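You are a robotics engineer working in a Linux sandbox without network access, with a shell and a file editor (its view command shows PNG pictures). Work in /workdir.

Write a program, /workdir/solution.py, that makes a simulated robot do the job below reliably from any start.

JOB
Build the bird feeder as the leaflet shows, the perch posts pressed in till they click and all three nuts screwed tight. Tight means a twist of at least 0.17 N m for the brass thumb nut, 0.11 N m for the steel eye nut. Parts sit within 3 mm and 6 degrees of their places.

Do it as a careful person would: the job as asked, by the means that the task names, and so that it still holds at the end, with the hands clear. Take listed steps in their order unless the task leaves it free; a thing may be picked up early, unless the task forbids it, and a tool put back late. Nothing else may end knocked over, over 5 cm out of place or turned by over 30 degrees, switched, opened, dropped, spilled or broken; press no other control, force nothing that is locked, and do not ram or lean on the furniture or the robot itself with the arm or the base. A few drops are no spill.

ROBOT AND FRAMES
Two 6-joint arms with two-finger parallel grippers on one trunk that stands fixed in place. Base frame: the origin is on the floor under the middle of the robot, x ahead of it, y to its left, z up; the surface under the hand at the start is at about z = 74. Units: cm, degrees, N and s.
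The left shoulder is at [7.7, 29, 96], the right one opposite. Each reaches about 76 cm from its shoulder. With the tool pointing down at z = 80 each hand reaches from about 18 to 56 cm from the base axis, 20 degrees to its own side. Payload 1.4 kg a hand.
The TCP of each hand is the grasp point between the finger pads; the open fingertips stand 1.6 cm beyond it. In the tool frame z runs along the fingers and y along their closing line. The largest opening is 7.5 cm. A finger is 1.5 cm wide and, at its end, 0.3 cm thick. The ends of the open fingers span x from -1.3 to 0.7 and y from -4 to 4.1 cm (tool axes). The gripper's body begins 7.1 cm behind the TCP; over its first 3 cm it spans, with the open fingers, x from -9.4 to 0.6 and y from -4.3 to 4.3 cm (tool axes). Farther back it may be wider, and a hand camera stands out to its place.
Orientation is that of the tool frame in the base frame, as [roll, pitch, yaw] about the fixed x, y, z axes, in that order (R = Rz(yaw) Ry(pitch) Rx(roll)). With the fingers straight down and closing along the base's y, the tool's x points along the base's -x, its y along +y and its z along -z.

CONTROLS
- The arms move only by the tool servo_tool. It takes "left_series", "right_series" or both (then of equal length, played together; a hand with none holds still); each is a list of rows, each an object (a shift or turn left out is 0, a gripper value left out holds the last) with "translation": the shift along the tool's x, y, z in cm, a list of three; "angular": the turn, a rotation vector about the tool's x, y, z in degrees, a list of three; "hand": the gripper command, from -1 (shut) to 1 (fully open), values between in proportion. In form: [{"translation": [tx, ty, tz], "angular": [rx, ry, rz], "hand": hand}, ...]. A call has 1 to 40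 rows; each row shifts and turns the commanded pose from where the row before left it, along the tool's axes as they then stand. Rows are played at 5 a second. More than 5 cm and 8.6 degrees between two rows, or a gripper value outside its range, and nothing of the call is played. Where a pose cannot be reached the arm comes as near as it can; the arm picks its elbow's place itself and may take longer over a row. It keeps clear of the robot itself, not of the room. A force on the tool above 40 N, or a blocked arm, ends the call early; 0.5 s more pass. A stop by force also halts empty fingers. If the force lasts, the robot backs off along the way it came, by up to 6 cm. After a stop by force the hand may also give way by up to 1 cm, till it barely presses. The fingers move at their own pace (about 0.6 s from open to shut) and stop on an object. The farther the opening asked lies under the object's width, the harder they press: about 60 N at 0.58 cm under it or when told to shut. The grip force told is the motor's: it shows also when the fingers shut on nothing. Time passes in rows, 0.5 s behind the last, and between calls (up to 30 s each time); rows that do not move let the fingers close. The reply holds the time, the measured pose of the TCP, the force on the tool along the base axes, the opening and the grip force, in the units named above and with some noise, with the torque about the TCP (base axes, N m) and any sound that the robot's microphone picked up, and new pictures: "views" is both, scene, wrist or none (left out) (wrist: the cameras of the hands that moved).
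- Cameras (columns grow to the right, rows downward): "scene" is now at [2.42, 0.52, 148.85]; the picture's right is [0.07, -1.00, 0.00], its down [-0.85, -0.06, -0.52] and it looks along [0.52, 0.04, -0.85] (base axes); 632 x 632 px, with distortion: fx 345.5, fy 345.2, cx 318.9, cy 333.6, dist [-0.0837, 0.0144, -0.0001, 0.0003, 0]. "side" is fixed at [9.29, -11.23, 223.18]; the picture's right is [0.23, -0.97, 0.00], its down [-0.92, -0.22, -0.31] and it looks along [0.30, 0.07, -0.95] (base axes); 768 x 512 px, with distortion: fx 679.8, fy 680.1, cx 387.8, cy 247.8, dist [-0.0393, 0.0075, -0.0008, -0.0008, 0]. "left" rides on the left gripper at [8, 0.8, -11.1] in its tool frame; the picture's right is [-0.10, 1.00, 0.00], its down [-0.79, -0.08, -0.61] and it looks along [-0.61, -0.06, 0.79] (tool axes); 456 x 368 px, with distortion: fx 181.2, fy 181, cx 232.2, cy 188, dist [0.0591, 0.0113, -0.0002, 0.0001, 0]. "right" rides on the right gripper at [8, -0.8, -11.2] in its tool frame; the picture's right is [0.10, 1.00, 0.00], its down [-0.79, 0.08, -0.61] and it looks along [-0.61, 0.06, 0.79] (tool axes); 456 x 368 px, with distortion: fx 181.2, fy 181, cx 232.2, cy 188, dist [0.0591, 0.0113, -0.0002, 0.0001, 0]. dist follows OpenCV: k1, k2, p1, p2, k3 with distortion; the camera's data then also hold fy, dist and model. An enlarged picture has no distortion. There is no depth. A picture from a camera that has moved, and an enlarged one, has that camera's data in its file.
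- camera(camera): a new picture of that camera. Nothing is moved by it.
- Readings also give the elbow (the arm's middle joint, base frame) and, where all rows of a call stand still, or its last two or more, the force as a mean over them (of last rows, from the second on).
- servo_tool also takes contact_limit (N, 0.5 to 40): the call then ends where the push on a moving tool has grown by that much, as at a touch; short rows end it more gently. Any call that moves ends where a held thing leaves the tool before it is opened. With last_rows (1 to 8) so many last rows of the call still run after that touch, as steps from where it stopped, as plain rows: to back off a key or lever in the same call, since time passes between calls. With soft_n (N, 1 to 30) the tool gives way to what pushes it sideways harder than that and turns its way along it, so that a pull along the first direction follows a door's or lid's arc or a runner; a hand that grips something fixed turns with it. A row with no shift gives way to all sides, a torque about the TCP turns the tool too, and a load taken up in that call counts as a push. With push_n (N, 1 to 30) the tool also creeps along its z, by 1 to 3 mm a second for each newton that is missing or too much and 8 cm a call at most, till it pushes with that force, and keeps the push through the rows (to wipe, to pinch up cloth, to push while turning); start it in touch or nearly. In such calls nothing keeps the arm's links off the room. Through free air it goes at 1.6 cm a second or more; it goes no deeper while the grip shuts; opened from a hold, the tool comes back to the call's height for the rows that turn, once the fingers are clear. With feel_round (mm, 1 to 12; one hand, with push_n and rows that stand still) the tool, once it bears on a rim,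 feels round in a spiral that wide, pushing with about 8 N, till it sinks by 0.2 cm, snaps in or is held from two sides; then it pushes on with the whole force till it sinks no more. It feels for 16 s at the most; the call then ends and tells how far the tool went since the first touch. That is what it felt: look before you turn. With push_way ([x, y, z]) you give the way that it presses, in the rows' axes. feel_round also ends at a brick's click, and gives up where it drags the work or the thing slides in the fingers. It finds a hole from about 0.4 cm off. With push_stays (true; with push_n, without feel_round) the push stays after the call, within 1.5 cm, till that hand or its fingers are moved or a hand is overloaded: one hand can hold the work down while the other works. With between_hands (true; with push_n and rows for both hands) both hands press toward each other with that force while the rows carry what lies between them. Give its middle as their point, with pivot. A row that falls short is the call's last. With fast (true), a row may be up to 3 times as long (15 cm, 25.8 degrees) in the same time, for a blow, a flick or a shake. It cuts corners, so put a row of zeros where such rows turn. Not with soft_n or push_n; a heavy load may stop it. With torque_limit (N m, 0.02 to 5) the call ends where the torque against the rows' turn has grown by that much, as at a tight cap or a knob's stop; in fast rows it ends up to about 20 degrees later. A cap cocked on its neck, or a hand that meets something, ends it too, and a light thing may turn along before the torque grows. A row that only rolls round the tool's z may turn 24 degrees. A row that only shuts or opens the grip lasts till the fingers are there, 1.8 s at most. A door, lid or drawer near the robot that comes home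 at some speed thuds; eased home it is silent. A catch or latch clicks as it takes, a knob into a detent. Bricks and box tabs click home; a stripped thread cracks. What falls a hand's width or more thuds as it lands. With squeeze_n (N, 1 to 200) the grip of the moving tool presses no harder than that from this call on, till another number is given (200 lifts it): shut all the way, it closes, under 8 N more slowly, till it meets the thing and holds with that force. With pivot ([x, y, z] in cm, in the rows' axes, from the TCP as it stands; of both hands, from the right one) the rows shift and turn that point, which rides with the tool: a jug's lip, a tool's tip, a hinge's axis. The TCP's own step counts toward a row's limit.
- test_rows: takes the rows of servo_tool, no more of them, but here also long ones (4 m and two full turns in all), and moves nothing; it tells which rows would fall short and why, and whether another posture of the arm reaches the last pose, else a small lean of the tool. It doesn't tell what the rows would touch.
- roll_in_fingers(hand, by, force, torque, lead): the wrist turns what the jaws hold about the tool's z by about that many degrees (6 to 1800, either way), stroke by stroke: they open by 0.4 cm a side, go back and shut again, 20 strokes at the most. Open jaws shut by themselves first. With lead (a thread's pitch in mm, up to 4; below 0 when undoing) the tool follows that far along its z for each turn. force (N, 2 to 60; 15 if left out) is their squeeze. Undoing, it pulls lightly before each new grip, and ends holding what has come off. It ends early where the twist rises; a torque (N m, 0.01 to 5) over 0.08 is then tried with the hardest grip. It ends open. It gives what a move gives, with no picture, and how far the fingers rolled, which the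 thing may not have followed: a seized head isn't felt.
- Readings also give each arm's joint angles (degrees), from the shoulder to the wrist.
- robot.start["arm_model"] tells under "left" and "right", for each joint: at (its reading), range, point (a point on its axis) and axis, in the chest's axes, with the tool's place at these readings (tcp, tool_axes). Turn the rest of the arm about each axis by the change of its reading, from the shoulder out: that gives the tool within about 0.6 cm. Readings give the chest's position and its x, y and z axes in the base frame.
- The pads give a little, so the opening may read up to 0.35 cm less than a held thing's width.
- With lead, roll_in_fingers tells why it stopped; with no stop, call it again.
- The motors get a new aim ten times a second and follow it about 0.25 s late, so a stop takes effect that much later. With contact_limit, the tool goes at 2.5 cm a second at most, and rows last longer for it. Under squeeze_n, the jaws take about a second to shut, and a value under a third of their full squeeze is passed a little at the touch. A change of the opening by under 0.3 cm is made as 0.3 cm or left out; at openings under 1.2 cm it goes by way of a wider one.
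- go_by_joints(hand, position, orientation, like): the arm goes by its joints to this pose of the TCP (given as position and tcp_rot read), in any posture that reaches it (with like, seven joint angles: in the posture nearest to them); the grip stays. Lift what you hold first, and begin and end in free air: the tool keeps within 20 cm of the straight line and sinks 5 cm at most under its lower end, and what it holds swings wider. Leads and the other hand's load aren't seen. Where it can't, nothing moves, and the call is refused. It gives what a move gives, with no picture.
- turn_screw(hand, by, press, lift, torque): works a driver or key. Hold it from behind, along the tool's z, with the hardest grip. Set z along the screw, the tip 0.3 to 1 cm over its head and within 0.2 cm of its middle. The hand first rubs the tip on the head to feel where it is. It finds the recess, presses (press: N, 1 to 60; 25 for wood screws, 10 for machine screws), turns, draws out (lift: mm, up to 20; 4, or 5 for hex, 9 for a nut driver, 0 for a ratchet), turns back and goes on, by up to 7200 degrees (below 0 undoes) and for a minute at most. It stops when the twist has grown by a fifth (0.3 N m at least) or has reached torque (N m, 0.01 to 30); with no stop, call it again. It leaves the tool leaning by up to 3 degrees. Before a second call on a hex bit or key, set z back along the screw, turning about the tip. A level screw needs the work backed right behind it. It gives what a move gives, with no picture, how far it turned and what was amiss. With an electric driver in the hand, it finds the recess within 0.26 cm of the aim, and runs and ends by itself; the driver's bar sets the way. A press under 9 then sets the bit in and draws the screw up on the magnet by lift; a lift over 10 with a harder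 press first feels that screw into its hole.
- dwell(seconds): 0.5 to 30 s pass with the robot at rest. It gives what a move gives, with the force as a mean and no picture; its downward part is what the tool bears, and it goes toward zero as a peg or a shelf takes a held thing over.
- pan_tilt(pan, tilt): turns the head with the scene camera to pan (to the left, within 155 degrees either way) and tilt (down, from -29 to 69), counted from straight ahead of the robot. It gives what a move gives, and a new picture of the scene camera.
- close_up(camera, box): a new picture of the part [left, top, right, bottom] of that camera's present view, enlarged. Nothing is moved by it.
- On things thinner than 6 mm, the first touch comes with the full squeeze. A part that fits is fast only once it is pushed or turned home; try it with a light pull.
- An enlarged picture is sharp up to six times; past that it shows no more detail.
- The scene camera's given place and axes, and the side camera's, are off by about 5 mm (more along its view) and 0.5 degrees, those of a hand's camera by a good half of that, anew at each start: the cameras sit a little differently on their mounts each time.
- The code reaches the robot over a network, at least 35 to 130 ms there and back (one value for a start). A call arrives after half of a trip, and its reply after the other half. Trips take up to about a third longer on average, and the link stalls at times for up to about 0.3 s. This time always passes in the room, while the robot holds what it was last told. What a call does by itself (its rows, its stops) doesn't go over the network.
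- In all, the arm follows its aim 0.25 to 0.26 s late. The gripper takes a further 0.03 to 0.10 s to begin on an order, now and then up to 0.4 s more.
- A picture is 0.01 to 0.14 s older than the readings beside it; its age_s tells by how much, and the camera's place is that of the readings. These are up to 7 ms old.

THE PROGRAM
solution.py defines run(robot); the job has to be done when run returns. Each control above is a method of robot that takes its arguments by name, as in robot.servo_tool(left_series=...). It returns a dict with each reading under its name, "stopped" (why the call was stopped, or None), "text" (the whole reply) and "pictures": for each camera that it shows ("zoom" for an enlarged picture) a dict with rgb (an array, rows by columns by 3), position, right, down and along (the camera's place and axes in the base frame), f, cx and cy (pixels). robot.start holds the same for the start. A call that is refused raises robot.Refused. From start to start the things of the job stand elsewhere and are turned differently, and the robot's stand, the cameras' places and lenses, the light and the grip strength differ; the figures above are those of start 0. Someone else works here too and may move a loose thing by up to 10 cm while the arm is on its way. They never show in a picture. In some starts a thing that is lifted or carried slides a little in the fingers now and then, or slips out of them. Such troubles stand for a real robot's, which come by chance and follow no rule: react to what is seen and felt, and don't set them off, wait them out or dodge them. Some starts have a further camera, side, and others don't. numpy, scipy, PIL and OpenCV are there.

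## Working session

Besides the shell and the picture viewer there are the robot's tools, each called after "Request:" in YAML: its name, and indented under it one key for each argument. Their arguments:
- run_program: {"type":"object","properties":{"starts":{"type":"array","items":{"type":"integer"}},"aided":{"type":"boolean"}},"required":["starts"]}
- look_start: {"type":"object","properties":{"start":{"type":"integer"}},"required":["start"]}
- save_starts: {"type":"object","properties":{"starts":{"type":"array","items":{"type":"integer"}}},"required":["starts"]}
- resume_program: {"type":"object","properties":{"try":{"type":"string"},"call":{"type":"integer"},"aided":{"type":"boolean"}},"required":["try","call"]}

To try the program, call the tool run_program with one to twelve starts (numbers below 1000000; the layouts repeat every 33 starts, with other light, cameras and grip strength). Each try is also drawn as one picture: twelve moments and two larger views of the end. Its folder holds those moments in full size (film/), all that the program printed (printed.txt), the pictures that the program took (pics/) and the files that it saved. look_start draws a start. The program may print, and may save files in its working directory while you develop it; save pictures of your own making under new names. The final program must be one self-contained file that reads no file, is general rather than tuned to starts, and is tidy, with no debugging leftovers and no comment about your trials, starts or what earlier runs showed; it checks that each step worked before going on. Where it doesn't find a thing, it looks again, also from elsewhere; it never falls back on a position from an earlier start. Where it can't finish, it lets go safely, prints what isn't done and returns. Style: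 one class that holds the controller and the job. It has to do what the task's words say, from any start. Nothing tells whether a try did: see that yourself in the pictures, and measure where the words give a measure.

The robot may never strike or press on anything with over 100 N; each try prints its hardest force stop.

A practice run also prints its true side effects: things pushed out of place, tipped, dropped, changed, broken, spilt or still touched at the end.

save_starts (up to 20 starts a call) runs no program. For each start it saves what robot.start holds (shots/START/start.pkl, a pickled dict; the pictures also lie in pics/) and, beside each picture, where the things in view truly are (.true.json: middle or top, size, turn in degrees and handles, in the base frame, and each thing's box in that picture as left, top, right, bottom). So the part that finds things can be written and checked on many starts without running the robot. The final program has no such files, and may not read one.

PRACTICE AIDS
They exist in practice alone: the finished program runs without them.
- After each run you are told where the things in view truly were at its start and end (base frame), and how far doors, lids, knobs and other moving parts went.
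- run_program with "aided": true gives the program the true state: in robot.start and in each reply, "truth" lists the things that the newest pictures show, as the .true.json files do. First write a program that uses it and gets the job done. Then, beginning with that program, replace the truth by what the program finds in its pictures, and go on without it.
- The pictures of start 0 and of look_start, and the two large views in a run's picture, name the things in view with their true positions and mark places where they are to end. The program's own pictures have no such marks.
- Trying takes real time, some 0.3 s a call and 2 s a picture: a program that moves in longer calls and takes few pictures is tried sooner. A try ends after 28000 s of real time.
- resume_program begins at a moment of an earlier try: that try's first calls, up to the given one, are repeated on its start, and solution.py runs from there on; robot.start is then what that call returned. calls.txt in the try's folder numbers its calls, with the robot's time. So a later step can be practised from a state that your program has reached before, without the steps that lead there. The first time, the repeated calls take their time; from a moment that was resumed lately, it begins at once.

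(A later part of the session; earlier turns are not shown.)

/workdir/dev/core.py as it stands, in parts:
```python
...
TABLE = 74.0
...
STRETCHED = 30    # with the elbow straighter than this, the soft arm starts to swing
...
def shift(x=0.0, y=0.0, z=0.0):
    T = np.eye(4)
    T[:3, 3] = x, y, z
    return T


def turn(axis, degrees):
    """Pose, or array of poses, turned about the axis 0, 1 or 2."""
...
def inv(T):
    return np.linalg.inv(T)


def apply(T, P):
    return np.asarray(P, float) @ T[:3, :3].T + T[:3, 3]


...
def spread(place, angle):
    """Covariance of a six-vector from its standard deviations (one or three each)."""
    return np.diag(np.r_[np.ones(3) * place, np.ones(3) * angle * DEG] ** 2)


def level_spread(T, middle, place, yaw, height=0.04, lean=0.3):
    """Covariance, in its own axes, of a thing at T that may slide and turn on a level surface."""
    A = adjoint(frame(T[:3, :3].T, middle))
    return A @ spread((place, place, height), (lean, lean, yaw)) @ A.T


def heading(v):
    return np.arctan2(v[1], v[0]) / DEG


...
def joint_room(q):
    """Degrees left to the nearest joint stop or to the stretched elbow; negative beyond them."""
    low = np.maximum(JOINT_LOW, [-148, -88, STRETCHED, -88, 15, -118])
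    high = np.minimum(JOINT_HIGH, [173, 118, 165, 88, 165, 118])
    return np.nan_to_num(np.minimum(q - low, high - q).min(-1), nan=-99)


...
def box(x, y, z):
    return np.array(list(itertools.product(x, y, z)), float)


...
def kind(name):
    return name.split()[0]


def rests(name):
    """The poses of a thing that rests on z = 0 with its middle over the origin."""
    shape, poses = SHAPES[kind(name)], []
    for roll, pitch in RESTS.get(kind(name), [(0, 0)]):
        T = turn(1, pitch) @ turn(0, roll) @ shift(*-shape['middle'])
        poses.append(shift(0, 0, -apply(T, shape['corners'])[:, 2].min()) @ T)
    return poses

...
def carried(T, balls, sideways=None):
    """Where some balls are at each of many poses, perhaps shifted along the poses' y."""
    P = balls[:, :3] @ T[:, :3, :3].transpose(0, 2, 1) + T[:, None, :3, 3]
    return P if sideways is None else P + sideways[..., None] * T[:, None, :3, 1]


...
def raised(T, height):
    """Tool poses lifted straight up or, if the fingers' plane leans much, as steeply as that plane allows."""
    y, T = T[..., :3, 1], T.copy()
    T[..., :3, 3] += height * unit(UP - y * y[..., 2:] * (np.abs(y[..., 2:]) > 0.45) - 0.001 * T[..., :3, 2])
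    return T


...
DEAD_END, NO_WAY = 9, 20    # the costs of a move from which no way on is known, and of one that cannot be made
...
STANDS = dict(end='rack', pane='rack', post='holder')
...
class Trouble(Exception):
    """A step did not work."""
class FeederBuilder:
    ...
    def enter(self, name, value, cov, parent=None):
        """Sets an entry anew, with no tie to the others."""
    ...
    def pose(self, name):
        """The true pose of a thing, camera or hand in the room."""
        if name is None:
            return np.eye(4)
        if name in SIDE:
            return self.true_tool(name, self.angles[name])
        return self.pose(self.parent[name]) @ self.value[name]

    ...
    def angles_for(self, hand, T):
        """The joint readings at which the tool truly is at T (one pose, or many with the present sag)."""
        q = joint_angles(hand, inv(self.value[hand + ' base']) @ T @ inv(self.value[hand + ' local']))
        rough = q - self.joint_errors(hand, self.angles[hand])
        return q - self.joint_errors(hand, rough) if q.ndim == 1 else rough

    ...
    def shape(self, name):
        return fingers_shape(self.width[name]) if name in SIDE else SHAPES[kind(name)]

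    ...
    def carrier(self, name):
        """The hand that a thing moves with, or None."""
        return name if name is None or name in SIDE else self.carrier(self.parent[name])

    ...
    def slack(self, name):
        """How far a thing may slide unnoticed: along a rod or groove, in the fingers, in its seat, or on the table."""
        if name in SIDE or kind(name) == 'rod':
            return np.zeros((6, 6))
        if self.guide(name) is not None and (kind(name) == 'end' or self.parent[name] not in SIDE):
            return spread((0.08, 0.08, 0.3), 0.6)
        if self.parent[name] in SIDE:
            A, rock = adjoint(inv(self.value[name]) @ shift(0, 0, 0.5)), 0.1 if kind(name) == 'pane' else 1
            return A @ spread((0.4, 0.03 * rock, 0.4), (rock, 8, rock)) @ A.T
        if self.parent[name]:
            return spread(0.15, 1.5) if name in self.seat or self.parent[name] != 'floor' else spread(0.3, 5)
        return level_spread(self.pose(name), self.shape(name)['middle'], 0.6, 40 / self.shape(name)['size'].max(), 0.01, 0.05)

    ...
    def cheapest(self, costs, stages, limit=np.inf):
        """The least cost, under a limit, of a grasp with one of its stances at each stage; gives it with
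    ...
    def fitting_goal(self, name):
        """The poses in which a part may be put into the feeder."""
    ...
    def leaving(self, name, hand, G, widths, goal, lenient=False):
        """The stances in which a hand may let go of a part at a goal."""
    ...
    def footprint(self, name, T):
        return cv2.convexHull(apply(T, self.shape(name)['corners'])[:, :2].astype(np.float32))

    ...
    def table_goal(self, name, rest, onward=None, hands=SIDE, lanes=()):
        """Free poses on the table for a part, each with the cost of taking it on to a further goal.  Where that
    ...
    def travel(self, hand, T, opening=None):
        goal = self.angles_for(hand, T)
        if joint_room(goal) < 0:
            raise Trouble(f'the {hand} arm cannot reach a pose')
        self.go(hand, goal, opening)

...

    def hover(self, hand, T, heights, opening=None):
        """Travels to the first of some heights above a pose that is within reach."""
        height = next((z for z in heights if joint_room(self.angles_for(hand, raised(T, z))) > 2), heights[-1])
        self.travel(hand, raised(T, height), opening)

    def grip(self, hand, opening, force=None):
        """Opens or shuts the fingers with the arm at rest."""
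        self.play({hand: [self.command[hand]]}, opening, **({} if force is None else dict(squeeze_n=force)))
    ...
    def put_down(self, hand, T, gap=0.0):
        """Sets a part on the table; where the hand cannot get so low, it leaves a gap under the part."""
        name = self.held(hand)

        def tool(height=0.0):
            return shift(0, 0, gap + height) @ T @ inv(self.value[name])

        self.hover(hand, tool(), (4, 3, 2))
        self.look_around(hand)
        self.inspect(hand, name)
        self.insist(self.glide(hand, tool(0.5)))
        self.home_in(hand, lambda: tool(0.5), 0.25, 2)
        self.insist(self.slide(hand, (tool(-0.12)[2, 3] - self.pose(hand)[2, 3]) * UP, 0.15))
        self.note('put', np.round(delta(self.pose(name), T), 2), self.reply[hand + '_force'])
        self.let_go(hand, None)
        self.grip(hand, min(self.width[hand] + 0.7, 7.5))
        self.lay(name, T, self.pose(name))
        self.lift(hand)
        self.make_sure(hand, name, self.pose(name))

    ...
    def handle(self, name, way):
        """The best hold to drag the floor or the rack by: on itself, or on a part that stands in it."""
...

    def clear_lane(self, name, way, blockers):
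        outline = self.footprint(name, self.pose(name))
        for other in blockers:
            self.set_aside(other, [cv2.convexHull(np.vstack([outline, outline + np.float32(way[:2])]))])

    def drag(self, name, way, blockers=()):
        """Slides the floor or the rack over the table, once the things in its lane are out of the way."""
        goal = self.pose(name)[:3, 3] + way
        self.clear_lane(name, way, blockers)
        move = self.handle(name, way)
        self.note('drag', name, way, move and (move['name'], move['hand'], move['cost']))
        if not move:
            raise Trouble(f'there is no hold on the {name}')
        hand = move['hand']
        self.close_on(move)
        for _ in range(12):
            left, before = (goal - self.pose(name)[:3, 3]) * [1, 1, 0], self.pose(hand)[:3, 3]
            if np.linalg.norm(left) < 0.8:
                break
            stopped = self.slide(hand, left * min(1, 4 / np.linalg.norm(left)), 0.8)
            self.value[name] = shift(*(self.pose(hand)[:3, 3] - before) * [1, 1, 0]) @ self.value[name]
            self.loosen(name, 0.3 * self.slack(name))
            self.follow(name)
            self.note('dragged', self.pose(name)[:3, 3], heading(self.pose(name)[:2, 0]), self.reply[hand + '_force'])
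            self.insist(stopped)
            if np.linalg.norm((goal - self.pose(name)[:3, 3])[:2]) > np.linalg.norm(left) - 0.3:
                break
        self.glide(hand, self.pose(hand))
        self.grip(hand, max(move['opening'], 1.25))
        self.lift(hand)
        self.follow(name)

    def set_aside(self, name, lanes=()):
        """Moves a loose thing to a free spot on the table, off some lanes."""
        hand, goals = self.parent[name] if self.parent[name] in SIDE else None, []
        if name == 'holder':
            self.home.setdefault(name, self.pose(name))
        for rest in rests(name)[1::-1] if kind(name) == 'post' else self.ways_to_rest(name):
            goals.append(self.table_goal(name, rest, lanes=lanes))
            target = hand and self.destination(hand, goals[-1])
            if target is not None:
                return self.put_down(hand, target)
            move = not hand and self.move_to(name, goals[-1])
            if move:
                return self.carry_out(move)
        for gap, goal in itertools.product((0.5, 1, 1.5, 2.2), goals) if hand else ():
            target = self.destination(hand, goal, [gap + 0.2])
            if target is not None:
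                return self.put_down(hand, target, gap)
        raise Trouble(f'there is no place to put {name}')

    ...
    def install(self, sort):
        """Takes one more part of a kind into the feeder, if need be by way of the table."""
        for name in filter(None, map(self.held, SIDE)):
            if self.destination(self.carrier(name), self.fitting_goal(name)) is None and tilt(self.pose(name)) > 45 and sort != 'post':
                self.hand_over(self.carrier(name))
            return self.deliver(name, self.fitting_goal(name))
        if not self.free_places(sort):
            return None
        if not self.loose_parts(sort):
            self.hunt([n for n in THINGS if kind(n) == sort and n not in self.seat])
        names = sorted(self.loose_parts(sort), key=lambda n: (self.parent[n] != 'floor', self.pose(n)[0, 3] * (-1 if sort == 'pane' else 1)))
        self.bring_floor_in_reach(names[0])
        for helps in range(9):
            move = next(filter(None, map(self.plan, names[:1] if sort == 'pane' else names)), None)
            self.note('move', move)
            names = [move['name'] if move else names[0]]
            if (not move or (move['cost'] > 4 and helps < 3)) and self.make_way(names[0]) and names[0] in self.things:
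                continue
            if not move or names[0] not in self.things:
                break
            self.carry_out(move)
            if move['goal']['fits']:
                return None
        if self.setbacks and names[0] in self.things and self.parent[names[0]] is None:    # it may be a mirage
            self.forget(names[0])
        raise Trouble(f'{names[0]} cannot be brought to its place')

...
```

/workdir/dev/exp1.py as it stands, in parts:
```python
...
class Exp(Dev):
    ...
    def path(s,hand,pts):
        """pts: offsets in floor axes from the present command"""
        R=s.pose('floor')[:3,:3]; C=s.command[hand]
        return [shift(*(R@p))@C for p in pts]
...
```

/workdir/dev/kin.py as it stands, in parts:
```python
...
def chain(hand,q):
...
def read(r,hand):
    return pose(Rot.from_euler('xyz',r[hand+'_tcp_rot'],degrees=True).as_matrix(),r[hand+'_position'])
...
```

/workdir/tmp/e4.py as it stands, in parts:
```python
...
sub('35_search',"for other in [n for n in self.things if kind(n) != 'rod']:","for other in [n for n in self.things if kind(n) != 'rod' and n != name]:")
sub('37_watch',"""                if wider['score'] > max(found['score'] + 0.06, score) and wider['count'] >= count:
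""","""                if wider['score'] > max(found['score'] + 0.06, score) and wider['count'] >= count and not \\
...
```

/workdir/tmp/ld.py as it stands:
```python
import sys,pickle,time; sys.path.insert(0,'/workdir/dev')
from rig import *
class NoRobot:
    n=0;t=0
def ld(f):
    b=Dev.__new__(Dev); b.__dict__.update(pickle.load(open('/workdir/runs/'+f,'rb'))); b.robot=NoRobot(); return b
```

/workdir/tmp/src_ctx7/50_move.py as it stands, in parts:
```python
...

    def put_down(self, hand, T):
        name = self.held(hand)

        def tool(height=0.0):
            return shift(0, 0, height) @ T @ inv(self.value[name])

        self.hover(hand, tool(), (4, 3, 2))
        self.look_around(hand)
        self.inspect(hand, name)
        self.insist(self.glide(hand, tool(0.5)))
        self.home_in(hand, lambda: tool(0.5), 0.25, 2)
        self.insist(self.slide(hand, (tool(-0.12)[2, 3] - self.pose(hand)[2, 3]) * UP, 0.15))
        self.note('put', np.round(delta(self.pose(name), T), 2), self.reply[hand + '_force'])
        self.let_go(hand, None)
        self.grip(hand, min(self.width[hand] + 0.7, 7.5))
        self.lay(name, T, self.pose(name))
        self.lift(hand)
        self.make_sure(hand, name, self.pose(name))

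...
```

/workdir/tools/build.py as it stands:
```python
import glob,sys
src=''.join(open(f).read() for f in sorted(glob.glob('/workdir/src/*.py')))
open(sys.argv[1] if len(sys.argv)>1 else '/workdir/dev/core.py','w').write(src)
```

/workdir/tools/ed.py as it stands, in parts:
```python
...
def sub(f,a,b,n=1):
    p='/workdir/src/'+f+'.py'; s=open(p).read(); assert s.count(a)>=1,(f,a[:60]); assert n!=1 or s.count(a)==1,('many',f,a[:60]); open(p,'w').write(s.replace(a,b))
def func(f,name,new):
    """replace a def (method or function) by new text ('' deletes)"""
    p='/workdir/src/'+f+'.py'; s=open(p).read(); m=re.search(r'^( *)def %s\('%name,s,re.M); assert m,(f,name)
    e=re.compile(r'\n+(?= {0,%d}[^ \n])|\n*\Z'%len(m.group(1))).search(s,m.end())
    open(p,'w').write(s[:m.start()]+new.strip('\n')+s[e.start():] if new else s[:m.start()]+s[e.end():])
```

View /workdir/tmp/a.jpg

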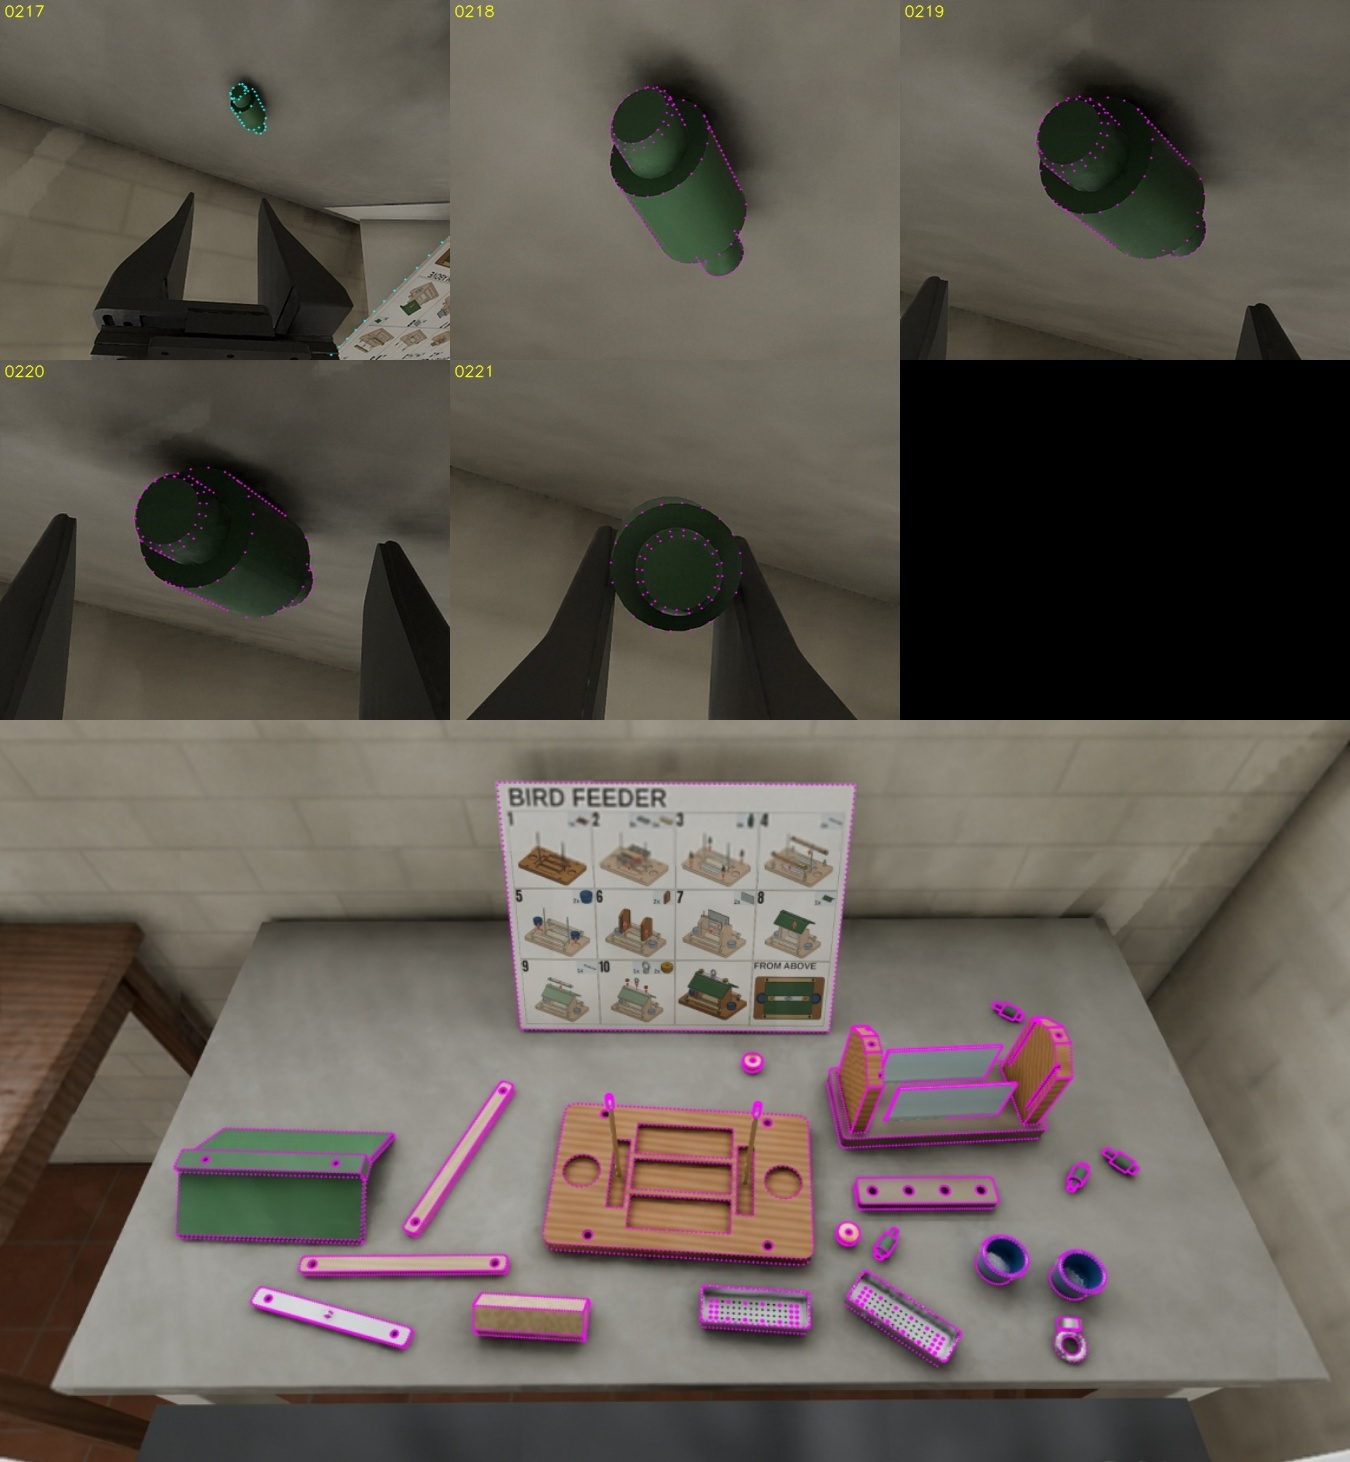

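```bash
cd /workdir; cat tools/ed.py; sed -n '/^def rests/,/^$/p;/^def level_spread/,/^$/p;/^def circle/,/^$/p' src/*.py; grep -n "put_down\|destination(\|\.hover(" src/*.py; cat src/55_fit_in.py
```

```text
import re
def sub(f,a,b,n=1):
    p='/workdir/src/'+f+'.py'; s=open(p).read(); assert s.count(a)>=1,(f,a[:60]); assert n!=1 or s.count(a)==1,('many',f,a[:60]); open(p,'w').write(s.replace(a,b))
def func(f,name,new):
    """replace a def (method or function) by new text ('' deletes)"""
    p='/workdir/src/'+f+'.py'; s=open(p).read(); m=re.search(r'^( *)def %s\('%name,s,re.M); assert m,(f,name)
    e=re.compile(r'\n+(?= {0,%d}[^ \n])|\n*\Z'%len(m.group(1))).search(s,m.end())
    open(p,'w').write(s[:m.start()]+new.strip('\n')+s[e.start():] if new else s[:m.start()]+s[e.end():])
def level_spread(T, middle, place, yaw, height=0.04, lean=0.3):
    """Covariance, in its own axes, of a thing at T that may slide and turn on a level surface."""
    A = adjoint(frame(T[:3, :3].T, middle))
    return A @ spread((place, place, height), (lean, lean, yaw)) @ A.T

def circle(radius, centre=(0, 0), corners=24):
    a = np.arange(corners) * 2 * np.pi / corners
    return np.c_[np.cos(a), np.sin(a)] * radius + centre

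def rests(name):
    """The poses of a thing that rests on z = 0 with its middle over the origin."""
    shape, poses = SHAPES[kind(name)], []
    for roll, pitch in RESTS.get(kind(name), [(0, 0)]):
        T = turn(1, pitch) @ turn(0, roll) @ shift(*-shape['middle'])
        poses.append(shift(0, 0, -apply(T, shape['corners'])[:, 2].min()) @ T)
    return poses

src/50_move.py:121:        self.hover(hand, tool(), (6, 5, 4), wider[np.argmax((fingers > fingers[2] - 0.02) & (body > min(body[2], 1.5) - 0.02))])
src/50_move.py:253:    def destination(self, hand, goal, heights=(0.35, 0.1)):
src/50_move.py:270:    def put_down(self, hand, T, gap=0.0):
src/50_move.py:277:        self.hover(hand, tool(), (4, 3, 2))
src/50_move.py:298:        target = self.destination(hand, goal)
src/50_move.py:301:        (self.fit_in if goal['fits'] else self.put_down)(hand, target)
src/55_fit_in.py:56:        self.hover(hand, self.over(name, place), rise + np.array([4, 2.5, 1.5]))
src/55_fit_in.py:292:        self.hover(hand, tool(), (5, 4, 3), opening)
src/60_room.py:75:            target = hand and self.destination(hand, goals[-1])
src/60_room.py:77:                return self.put_down(hand, target)
src/60_room.py:82:            target = self.destination(hand, goal, [gap + 0.2])
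src/60_room.py:84:                return self.put_down(hand, target, gap)
src/70_job.py:30:            if self.destination(self.carrier(name), self.fitting_goal(name)) is None and tilt(self.pose(name)) > 45 and sort != 'post':

    # ------------------------------------------------------------ fitting parts in

    def mates(self, name, place):
        """For each foot of a part at its place, the fitted part that it meets there."""
        others = [n for n in self.seat if kind(n) == MATES.get(kind(name))]
        return [min(others, key=lambda n: np.linalg.norm(self.seat[n][:2, 3] - foot[:2]))
                for foot in apply(place, PLACES[kind(name)].feet) if others]

    def followed(self, name, place):
        """A place on the floor, shifted and turned as the parts that it meets sit within their play."""
        mouths = apply(place, PLACES[kind(name)].feet + PLACES[kind(name)].rises[0] * UP)
        off = np.array([apply(self.value[n] @ inv(self.seat[n]), p) - p for n, p in zip(self.mates(name, place), mouths)])
        if not len(off):
            return place
        arm = mouths - mouths.mean(0)
        yaw = np.cross(arm, off)[:, 2].sum() / ((arm ** 2).sum() + 1)
        return shift(*np.clip(off.mean(0), -0.25, 0.25)) @ place @ turn(2, yaw / DEG)

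    def over(self, name, place, height=0.0):
        """The tool pose that holds a part some way above a place on the floor."""
        return self.pose('floor') @ shift(0, 0, height) @ self.followed(name, place) @ inv(self.value[name])

    def offsets(self, name, place):
        """How far the feet of a part are from where they belong: sideways, and each one's height."""
        feet = PLACES[kind(name)].feet
        off = apply(inv(self.pose('floor')) @ self.pose(name), feet) - apply(self.followed(name, place), feet)
        self.note('offsets', off.ravel())
        return np.linalg.norm(off[:, :2], axis=1).max(), off[:, 2]

    def sight(self, camera, name, place):
        """Takes close looks at a part over its place, and at what it meets there."""
        T, feet = self.pose(name), PLACES[kind(name)].feet
        others = ['floor'] + sorted(set(self.mates(name, place))) + ['bar'] * (kind(name) == 'thumb')
        seen = [self.inspect(camera, name, others, 2.5)]
        for foot in apply(T, feet) if camera in SIDE and np.ptp(feet[:, 0]) > 13 else []:
            ray = apply(inv(self.pose(self.eye(camera))), foot)
            if np.abs(ray[:2]).max() < 0.9 * ray[2]:
                picture = self.zoom(camera, [foot], 3.0)
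                seen.append([self.refit(picture, n) for n in others + [name]][-1])
        return any(seen) or seen[0]

    def watch(self, hand, name, place):
        """Follows the floor and a part at its place; a long part is also looked at from the head."""
        self.follow('floor')
        long = np.ptp(PLACES[kind(name)].feet[:, 0]) > 13
        seen = [self.sight(camera, name, place) for camera in ['scene'] * int(long) + [hand]]
        return any(seen) or seen[-1]

    def bring_over(self, hand, place, clear):
        """Carries a part to `clear` above the height at which it first meets its place."""
        name = self.held(hand)
        rise = PLACES[kind(name)].rises[0]
        self.park(OTHER[hand])
        self.follow('floor')
        self.hover(hand, self.over(name, place), rise + np.array([4, 2.5, 1.5]))
        self.follow('floor')
        self.look_around(hand)
        self.inspect(hand, name, sorted(set(self.mates(name, place))), 4)
        self.insist(self.glide(hand, self.over(name, place, rise + clear + 0.2), 1.5))
        self.sight('scene', name, place)
        self.sight(hand, name, place)

    def probe(self, hand, place, rise, stir, twist=0.0):
        """Lowers a part a little past the height `rise` above its place, stirring it as widely as given (cm,
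        degrees).  True if it felt no rim."""
        name, depth = self.held(hand), min(rise - 0.13, 0.8)

        def sunk():
            return rise - self.offsets(name, place)[1].mean()

        level, axis = shift(0, 0, sunk()) @ self.command[hand], self.value[name]
        shares = np.linspace(0, 1, 20 if stir or twist else 4)
        phases = self.rng.uniform(0, 7) + np.arange(len(shares)) * 60 * DEG
        way = [shift(stir * r * np.cos(a), stir * r * np.sin(a), z) @ level @ axis @ turn(2, twist * r * np.sin(a)) @ inv(axis)
               for r, a, z in zip(0.25 + 0.75 * shares, phases, -0.5 * shares)]
        self.insist(self.play({hand: [shift(0, 0, 0.1) @ level] + way + [shift(0, 0, -0.6) @ level]}))
        for _ in range(3):
            if self.reply[hand + '_force'][2] > 3.5 or sunk() > depth - 0.08:
                break
            self.insist(self.slide(hand, (sunk() - depth - 0.05) * UP, 0.15))
        self.note('probed', round(sunk(), 2), self.reply[hand + '_force'], self.reply[hand + '_ft_torque'])
        return sunk() - 0.025 * max(self.reply[hand + '_force'][2], 0) > depth - 0.18

    def lead_in(self, hand, place, rise, clear, on_rod):
        """Lowers a part into the mouth of a hole or groove, or onto a rod, `rise` above its place.  While
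        it bears on the rim, it is lifted and tried again, each time a little farther aside; a part that
        already rides on a rod is turned about it instead."""
        name = self.held(hand)
        reach, phase = max(np.abs(PLACES[kind(name)].feet).max(), 4), self.rng.uniform(0, 360)
        inward = -0.06 * np.sign(place[1, 3]) * (kind(name) == 'pane')    # the groove's inner lip slopes into it
        for attempt in range(9):
            x, y, _ = turn(2, phase + 137 * attempt)[:3, 0] * 0.095 * np.sqrt(max(attempt - 1, 0))
            yaw = self.rng.normal(0, 0.028 * attempt * (attempt > 1))
            if on_rod:
                T = self.pose(name)
                yaw = heading((inv(T) @ self.pose('floor') @ place)[:2, 0]) + 10 * yaw
                self.insist(self.glide(hand, shift(0, 0, rise + clear - self.offsets(name, place)[1].mean()) @ T @ turn(2, yaw) @ inv(self.value[name])))
                felt_in = self.probe(hand, place, rise, 0, 3 * (attempt > 0))
            else:
                aim = shift(x, y + inward, 0) @ place @ turn(2, 0.5 * yaw / reach / DEG)
                if self.clearances(hand, self.over(name, aim, rise)[None], self.width[hand], self.obstacles([name]))[1][0] < 0.1:
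                    raise Trouble(f'{name} has turned in the fingers')
                self.home_in(hand, lambda: self.over(name, aim, rise + clear), 0.13, 3)
                felt_in = self.probe(hand, place, rise, 0.3 * (attempt % 3 < 2))
            if felt_in:
                self.watch(hand, name, place)
                aside, heights = self.offsets(name, place)
                if heights.max() < rise - 0.25 and np.ptp(heights) < 0.7 and aside < 0.7:
                    return
            self.insist(self.slide(hand, (rise + clear + 0.1 - self.offsets(name, place)[1].min()) * UP, 0.45))
            self.watch(hand, name, place)
        raise Trouble(f'{name} does not go in')

    def lower(self, hand, place, height):
        """Takes a part that has been led in down to some height above its place; where it sticks, it is
        eased off and set square."""
        name, sticks = self.held(hand), 0
        for most in [1.5] + [4] * 12:
            left = self.offsets(name, place)[1].mean() - height
            if left < 0.25:
                return
            stopped = self.slide(hand, -min(left, most) * self.pose('floor')[:3, 2], 0.5, contact_limit=7)
            self.note('lowered', stopped, self.reply[hand + '_force'])
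            if self.offsets(name, place)[1].mean() - height < 0.25 + 0.2 * bool(stopped) and left < 1.5:
                return
            if stopped:
                self.insist(self.slide(hand, 0.4 * UP, 0.4))
                self.watch(hand, name, place)
                self.insist(self.nudge(hand, self.over(name, place, self.offsets(name, place)[1].mean()), 0.3))
            else:
                self.follow('floor')
                self.inspect('scene' if kind(name) == 'pane' else hand, name, ['floor'], 2.5)
            aside, heights = self.offsets(name, place)
            sticks += bool(stopped)
            if sticks > 4 or np.ptp(heights) > 1 or aside > 0.7:
                break
        raise Trouble(f'{name} jams')

    def fit_in(self, hand, target):
        """Puts the part that a hand holds into the feeder, at a pose in the room, and checks its seat."""
        name, clicks = self.held(hand), self.clicks
        place, rises = inv(self.pose('floor')) @ target, PLACES[kind(name)].rises
        seat = self.nearest_alike(name, min(self.free_places(name), key=lambda T: apart(T, place)[0]), place)
        if kind(name) in NUTS:
            return self.start_nut(hand, seat)
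        clear = 0.65 if kind(name) == 'pane' else 0.3
        self.bring_over(hand, place, clear)
        for rise, below in zip(rises, rises[1:] + [-0.3]):
            self.lead_in(hand, place, rise, clear, rise < rises[0])
            self.lower(hand, place, below + 0.4)
        self.let_go(hand, 'floor')
        self.lift(hand)
        self.check_seat(hand, name, seat)
        self.seated(name, seat, spread((0.06, 0.06, 0.04), 0.3))
        if kind(name) == 'post' and self.clicks > clicks:
            self.fast.add(name)

    def check_seat(self, hand, name, seat):
        """Makes sure that a part that was let go has sunk into its place."""
        def there():
            aside, heights = self.offsets(name, seat)
            play = dict(pan=0.65, pane=0.85).get(kind(name), 0.45)    # the height of a thin rim is hard to see
            return max(aside, heights.max()) < play and np.ptp(heights) < 0.5 and tilt(inv(seat) @ self.value[name]) < 9

        seen = [self.watch(hand, name, seat)]
        self.note('left at', seen, there())
        if seen[0] and there():
            return
        self.park(hand)
        self.loosen(name, spread((0.1, 0.1, 0.2), 1.5 if self.guide(name) is None else 0.6))
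        seen.append(self.sight('scene', name, seat))
        self.note('left at', seen, there())
        if there() and (True in seen or False not in seen):
            return
        picture, left = self.zoom('scene', apply(self.pose(name), self.shape(name)['corners']), 2.5), self.value[name]
        as_left = self.fit(picture, name)['score']
        self.enter(name, self.followed(name, seat), spread(0.05, 0.3), 'floor')
        as_seated = self.fit(picture, name)
        self.note('as seated', as_left, as_seated['score'], as_seated['moved'])
        if as_seated['score'] > max(as_left - 0.04, 0.58) and as_seated['moved'] < 0.25:
            return
        self.enter(name, left, spread(0.15, 1.5), 'floor')
        if True not in seen:
            self.forget(name)
        raise Trouble(f'{name} does not sit in its place')

    # ------------------------------------------------------------ posts and nuts

    def press_post(self, name):
        """Takes a post from above and presses it down till it clicks."""
        G = (shift(0, 0, 3.1) @ turn(2, np.arange(0, 360, 15))[:, None] @ turn(1, 180 + np.arange(-30, 31, 5))).reshape(-1, 4, 4)
        move = self.best_hold(name, (G, np.full(len(G), 1.59), 3 * (1 + G[:, 2, 2])), self.obstacles([name]))
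        if not move:
            raise Trouble(f'{name} is out of reach')
        hand, clicks = move['hand'], self.clicks
        self.close_on(move)
        start = self.command[hand]
        for _ in range(16):
            stopped = self.slide(hand, -0.35 * UP, 0.18)
            self.note('press', self.reading[hand][:3, 3], self.reply[hand + '_force'], self.clicks - clicks)
            if self.clicks > clicks or stopped or self.reply[hand + '_force'][2] > 34:
                break
        self.play({hand: straight(self.command[hand], start, 0.7)})
        self.grip(hand, 3.0)
        self.lift(hand)
        if self.clicks > clicks:
            self.fast.add(name)
        elif self.setbacks < 2:
            raise Trouble(f'{name} does not click')

    def stroke(self, hand, name, place, G):
        """The widest stroke that a hand can make about a nut's place at the grasp G: gives the place turned
        to the middle of the stroke, and half its span."""
        tools = self.pose('floor') @ shift(0, 0, 0.3) @ place @ turn(2, np.arange(0, 360, 5)) @ G
        fingers, body = self.clearances(hand, tools, WRENCH[kind(name)][0], self.obstacles([name]))
        runs = run_lengths((joint_room(self.angles_for(hand, tools)) > 4) & (fingers > 0.03) & (body > 0.5))
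        runs *= joint_room(self.angles_for(hand, shift(0, 0, 3.3) @ tools)) > 2    # it comes and leaves at the start
        half = 2.5 * (runs.max() - 1)
        return place @ turn(2, 5 * runs.argmax() - half), half

    def swing(self, hand, name, place, G, angle, heights, pace, **options):
        """Takes the tool round a nut's place to an angle, and from one height to another, in rows of `pace`
        degrees.  Gives whether a twist stopped it, and how far it turned clockwise."""
        axis = self.pose('floor') @ self.followed(name, place)

        def now():
            return heading((inv(axis) @ self.pose(hand) @ inv(G))[:2, 0])

        start = now()
        count = 2 + int(abs(angle - start) / pace)
        way = [self.commanded(hand, axis @ shift(0, 0, z) @ turn(2, a) @ G)
               for a, z in zip(np.linspace(start, angle, count)[1:], np.linspace(*heights, count)[1:])]
        stopped = self.play({hand: way}, fast=pace > 5, **options)
        self.note('swung', stopped, round(start), round(now()), self.reply[hand + '_force'], self.reply[hand + '_ft_torque'], self.width[hand])
        if stopped and 'torque' not in stopped and 'left the tool' not in stopped:
            raise Trouble(stopped)
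        return 'torque' in str(stopped), start - now()

    def start_nut(self, hand, seat):
        """Sets the nut that a hand holds on its thread and gives it a first stroke."""
        name = self.held(hand)
        rise = PLACES[kind(name)].rises[0]
        place, half = self.stroke(hand, name, seat, inv(self.value[name]))
        if half < 45:
            raise Trouble(f'there is no room to turn {name}')
        self.bring_over(hand, place @ turn(2, half), 0.2)
        for attempt in range(7):
            aim = shift(*self.rng.normal(0, 0.025 * attempt, 2)) @ place @ turn(2, half)
            self.home_in(hand, lambda: self.over(name, aim, rise + 0.2), 0.07)
            self.sight(hand, name, place)
            self.home_in(hand, lambda: self.over(name, aim, rise + 0.15), 0.08, 2)
            self.insist(self.slide(hand, (rise - 0.5 - self.offsets(name, place)[1][0]) * UP, 0.15))
            for _ in range(3):    # the height is better felt than seen
                if self.reply[hand + '_force'][2] < 1.5:
                    self.insist(self.slide(hand, -0.16 * UP, 0.08))
            self.watch(hand, name, place)
            G, low = inv(self.value[name]), min(self.offsets(name, place)[1][0] - 0.1, rise - 0.4)
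            self.swing(hand, name, place, G, -half, (low, low - 0.05), 8, torque_limit=0.15)
            self.watch(hand, name, place)
            aside, (height,) = self.offsets(name, place)
            if (attempt > 2 and half < 90 and aside < 0.25 and height < rise - 0.2) or self.holds_fast(hand):
                self.leave_in(hand, seat)
                self.swing(hand, name, place, G, half, (rise - 0.3, rise + 0.2), 22)
                return self.lift(hand)
            self.swing(hand, name, place, G, half, (rise + 0.3, rise + 0.3), 8)
        raise Trouble(f'{name} does not find its thread')

    def tighten(self, name):
        """Turns a nut down its thread with quick strokes till it bears, and then slowly till it is tight."""
        opening, pinch, twist = WRENCH[kind(name)]
        leans = {lean: shift(0, 0, pinch) @ turn(1, 180 + lean) @ shift(0.1, 0, -1) for lean in (0, 10, -10, 20, -20)}
        hand, lean, place, half = max(((h, lean, *self.stroke(h, name, self.seat[name], G)) for h in SIDE for lean, G in leans.items()),
                                      key=lambda option: option[3] - 0.8 * abs(option[1]))
        self.note('stroke', hand, lean, half)
        if half < 55:
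            raise Trouble(f'there is no room to turn {name}')
        G, firm = leans[lean], 3 * (name in self.fast or self.setbacks > 0)    # so many slow, firm strokes come next

        def height():
            return self.offsets(name, place)[1][0]

        def start():
            """The fingers take the eye square: by the faces of its ring where that leaves a stroke, else by its rim."""
            faces = half - (half - heading((inv(place) @ self.value[name])[:2, 0])) % 180
            return half if name != 'eye' else faces if faces > min((25 if firm else 80) - half, half - 90) else faces + 90

        def tool():
            return self.pose('floor') @ self.followed(name, place) @ shift(0, 0, height()) @ turn(2, half) @ G

        self.park(OTHER[hand])
        self.hover(hand, tool(), (5, 4, 3), opening)
        self.look_around(hand)
        self.watch(hand, name, place)
        self.insist(self.glide(hand, tool(), 1.0))
        for _ in range(int(2700 / half)):
            for _ in range(2):
                angle = start()
                self.swing(hand, name, place, G, angle, (height(), height()), 22)
                if self.watch(hand, name, place) is False and not self.inspect('scene', name):
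                    raise Trouble(f'{name} is not on its thread')
                if abs(start() - angle) < 10:
                    break
            z, turned, stops, bears = height() - 0.12 * (height() > 0.55), 0, 0, True
            self.grip(hand, 0, 50 if firm else 15)
            width = self.width[hand]
            if firm:
                while bears and stops < 3:
                    bears, more = self.swing(hand, name, place, G, max(angle - 60, -half), (z, z), 3, torque_limit=twist)
                    turned, stops = turned + more, stops + bears * (1 + (more < 2.5))
            else:
                bears, turned = self.swing(hand, name, place, G, -half, (z, z - PITCH * half / 180), 22, torque_limit=0.15)
            slipped = abs(self.width[hand] - width) > 0.5    # off the rim of the ring and onto its faces
            if slipped:
                self.grip(hand, 0)
                turned -= 90
            firm = 3 if bears or slipped else max(firm - 1, 0)
            self.value[name] = self.value[name] @ shift(0, 0, -PITCH * turned / 360) @ turn(2, -turned)
            self.loosen(name, spread((0.02, 0.02, 0.05), (0.3, 0.3, 12 if slipped else 4)))
            self.grip(hand, opening)
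            if stops >= 3 and not slipped:
                self.fast.add(name)
                self.swing(hand, name, place, G, half, (height(), height()), 22)
                return self.lift(hand)
        raise Trouble(f'{name} does not get tight')
```

```bash
cd /workdir; cat > tmp/e1.py <<'E'
import sys; sys.path.insert(0,'tools')
from ed import *
func('50_move','hover','''
    def hover(self, hand, T, heights, opening=None):
        """Travels to the first of some heights above a pose that is within easy reach."""
        postures = [self.angles_for(hand, raised(T, z)) for z in heights]
        height = next((z for z, q in zip(heights, postures) if joint_room(q) > 2 and q[2] > STRETCHED + 8), heights[-1])
        self.travel(hand, raised(T, height), opening)
''')
func('50_move','destination','''
    def destination(self, hand, goals):
        """The best pose for a part as it now sits in the fingers, of the first goal that has one; or None."""
        name = self.held(hand)
        for goal in goals:
            for height, lenient in ((0.35, False), (0.35, True), (0.1, True)):
                higher = dict(goal, poses=shift(0, 0, height) @ goal['poses'])
                found = self.cheapest(np.zeros(1), [self.leaving(name, hand, inv(self.value[name])[None], np.array([self.width[hand]]), higher, lenient)])
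                if found:
                    return goal['poses'][found[2][0]]
        return None

    def leeway(self, name, goals, gaps=(0,)):
        """Goals on the table for a part that the hand cannot lay down flat: tipped about the fingers' closing
        line, or with a gap under it."""
        held, corners = self.value[name], self.shape(name)['corners']
        for gap, tip, goal in itertools.product(gaps, (0, 10, -10, 20, -20, 30, -30), goals):
            length, breadth, height = np.ptp(apply(goal['poses'][0], corners), axis=0)
            if (gap or tip) and not goal['fits'] and (not tip or height < max(length, breadth)):
                poses = goal['poses'] @ inv(held) @ turn(1, tip) @ held
                poses[:, 2, 3] += TABLE + gap - carried(poses, corners)[..., 2].min(1)
                yield dict(goal, poses=poses)
''')
func('50_move','lay','''
    def lay(self, name):
        """Tells the filter that a thing has come to rest on the table, as near to its present pose as it can."""
        near, middle = self.pose(name), self.shape(name)['middle']
        rest = shift(0, 0, TABLE) @ max(rests(name), key=lambda T: T[2, :3] @ near[2, :3])
        R = near[:3, :3] @ rest[:3, :3].T
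        T = turn(2, heading((R[0, 0] + R[1, 1], R[1, 0] - R[0, 1]))) @ rest
        T[:2, 3] += (apply(near, middle) - apply(T, middle))[:2]
        self.enter(name, T, level_spread(T, middle, 0.4, 6))
''')
sub('50_move','''    def put_down(self, hand, T, gap=0.0):
        """Sets a part on the table; where the hand cannot get so low, it leaves a gap under the part."""''','''    def put_down(self, hand, T):
        """Sets the part that a hand holds on the table."""''')
sub('50_move','shift(0, 0, gap + height) @ T','shift(0, 0, height) @ T')
sub('50_move','self.lay(name, T, self.pose(name))','self.lay(name)')
sub('50_move','target = self.destination(hand, goal)','target = self.destination(hand, itertools.chain([goal], self.leeway(name, [goal])))')
sub('60_room','target = hand and self.destination(hand, goals[-1])','target = hand and self.destination(hand, goals[-1:])')
sub('60_room','''        for gap, goal in itertools.product((0.5, 1, 1.5, 2.2), goals) if hand else ():
            target = self.destination(hand, goal, [gap + 0.2])
            if target is not None:
                return self.put_down(hand, target, gap)
        raise Trouble(f'there is no place to put {name}')''','''        target = hand and self.destination(hand, self.leeway(name, goals, (0, 0.7, 1.5, 2.2)))
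        if target is None:
            raise Trouble(f'there is no place to put {name}')
        return self.put_down(hand, target)''')
sub('70_job','self.destination(self.carrier(name), self.fitting_goal(name))','self.destination(self.carrier(name), [self.fitting_goal(name)])')
sub('37_watch','''        if self.parent[name]:
            return spread(0.15, 1.5)''','''        if self.parent[name] == 'rack' and kind(name) == 'pane':
            return spread(0.15, (0.2, 0.2, 1.5))
        if self.parent[name]:
            return spread(0.15, 1.5)''')
sub('70_job',"self.parent[names[0]] is None:    # it may be a mirage","self.parent[names[0]] in (None, *STANDS.values()):    # it may be mistaken")
func('60_room','clear_lane','''
    def clear_lane(self, name, way, blockers, hold=None):
        """Sets some things aside, off a thing's way and off that of the hand which is to hold it."""
        outlines = [self.footprint(name, self.pose(name))]
        if hold:
            hand = apply(self.pose(hold['name']) @ hold['reach'], box((-6, 2), (-4, 4), (2, -7)))
            outlines.append(hand[:, None, :2].astype(np.float32))
        for other in blockers:
            self.set_aside(other, [cv2.convexHull(np.vstack([outline, outline + np.float32(way[:2])])) for outline in outlines])
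''')
sub('60_room','''        self.clear_lane(name, way, blockers)
        move = self.handle(name, way)''','''        self.clear_lane(name, way, blockers, blockers and self.handle(name, way))
        move = self.handle(name, way)''')
sub('70_job','''        for helps in range(9):''','''        dead_ends = 0
        for helps in range(9):''')
sub('70_job','''            if not move or names[0] not in self.things:
                break
''','''            dead_ends += bool(move) and move['cost'] >= DEAD_END
            if not move or names[0] not in self.things or dead_ends > 3:
                break
''')
E
python3 tmp/e1.py; grep -n "self.lay(" src/*.py; grep -n "^RESTS" -A4 src/*.py; python3 tools/build.py; cat > tmp/t1.py <<'E'
exec(open('tmp/ld.py').read())
np.set_printoptions(precision=2,suppress=True,linewidth=200)
b=ld('046_start77/snap0385.pkl'); name='post 4'; h='right'
t=time.time()
goals=[b.table_goal(name,r) for r in rests(name)[1::-1]]
print([b.destination(h,[g]) is None for g in goals],time.time()-t)
T=b.destination(h,b.leeway(name,goals,(0,0.7,1.5,2.2))); print(T,time.time()-t)
print(T@inv(b.value[name]))
E
python3 tmp/t1.py
```

```text
src/50_move.py:301:        self.lay(name)
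src/10_shapes.py:252:RESTS = dict(pan=[(0, 0), (180, 0), (90, 0)], wedge=[(0, 0), (137, 0), (90, 0)], post=[(90, 0), (0, 0), (180, 0)],
src/10_shapes.py-253-             rail=[(0, 0), (90, 0)], cup=[(0, 0), (180, 0), (90, 0)], pane=[(0, 0), (90, 0)],
src/10_shapes.py-254-             end=[(0, 0), (0, 90), (0, -90), (90, 0)], roof=[(0, 0), (142, 0)], bar=[(0, 0), (131, 0), (90, 0)],
src/10_shapes.py-255-             thumb=[(0, 0), (180, 0), (90, 0)], eye=[(101, 0), (0, 0)])
src/10_shapes.py-256-
[True, True] 0.5001435279846191
[[-1.    0.   -0.   26.  ]
 [-0.    0.17  0.98  7.84]
 [ 0.    0.98 -0.17 75.27]
 [ 0.    0.    0.    1.  ]] 0.6681208610534668
[[-0.   -1.    0.   25.99]
 [-0.6   0.01  0.8   9.27]
 [-0.8   0.   -0.6  75.91]
 [ 0.    0.    0.    1.  ]]
```

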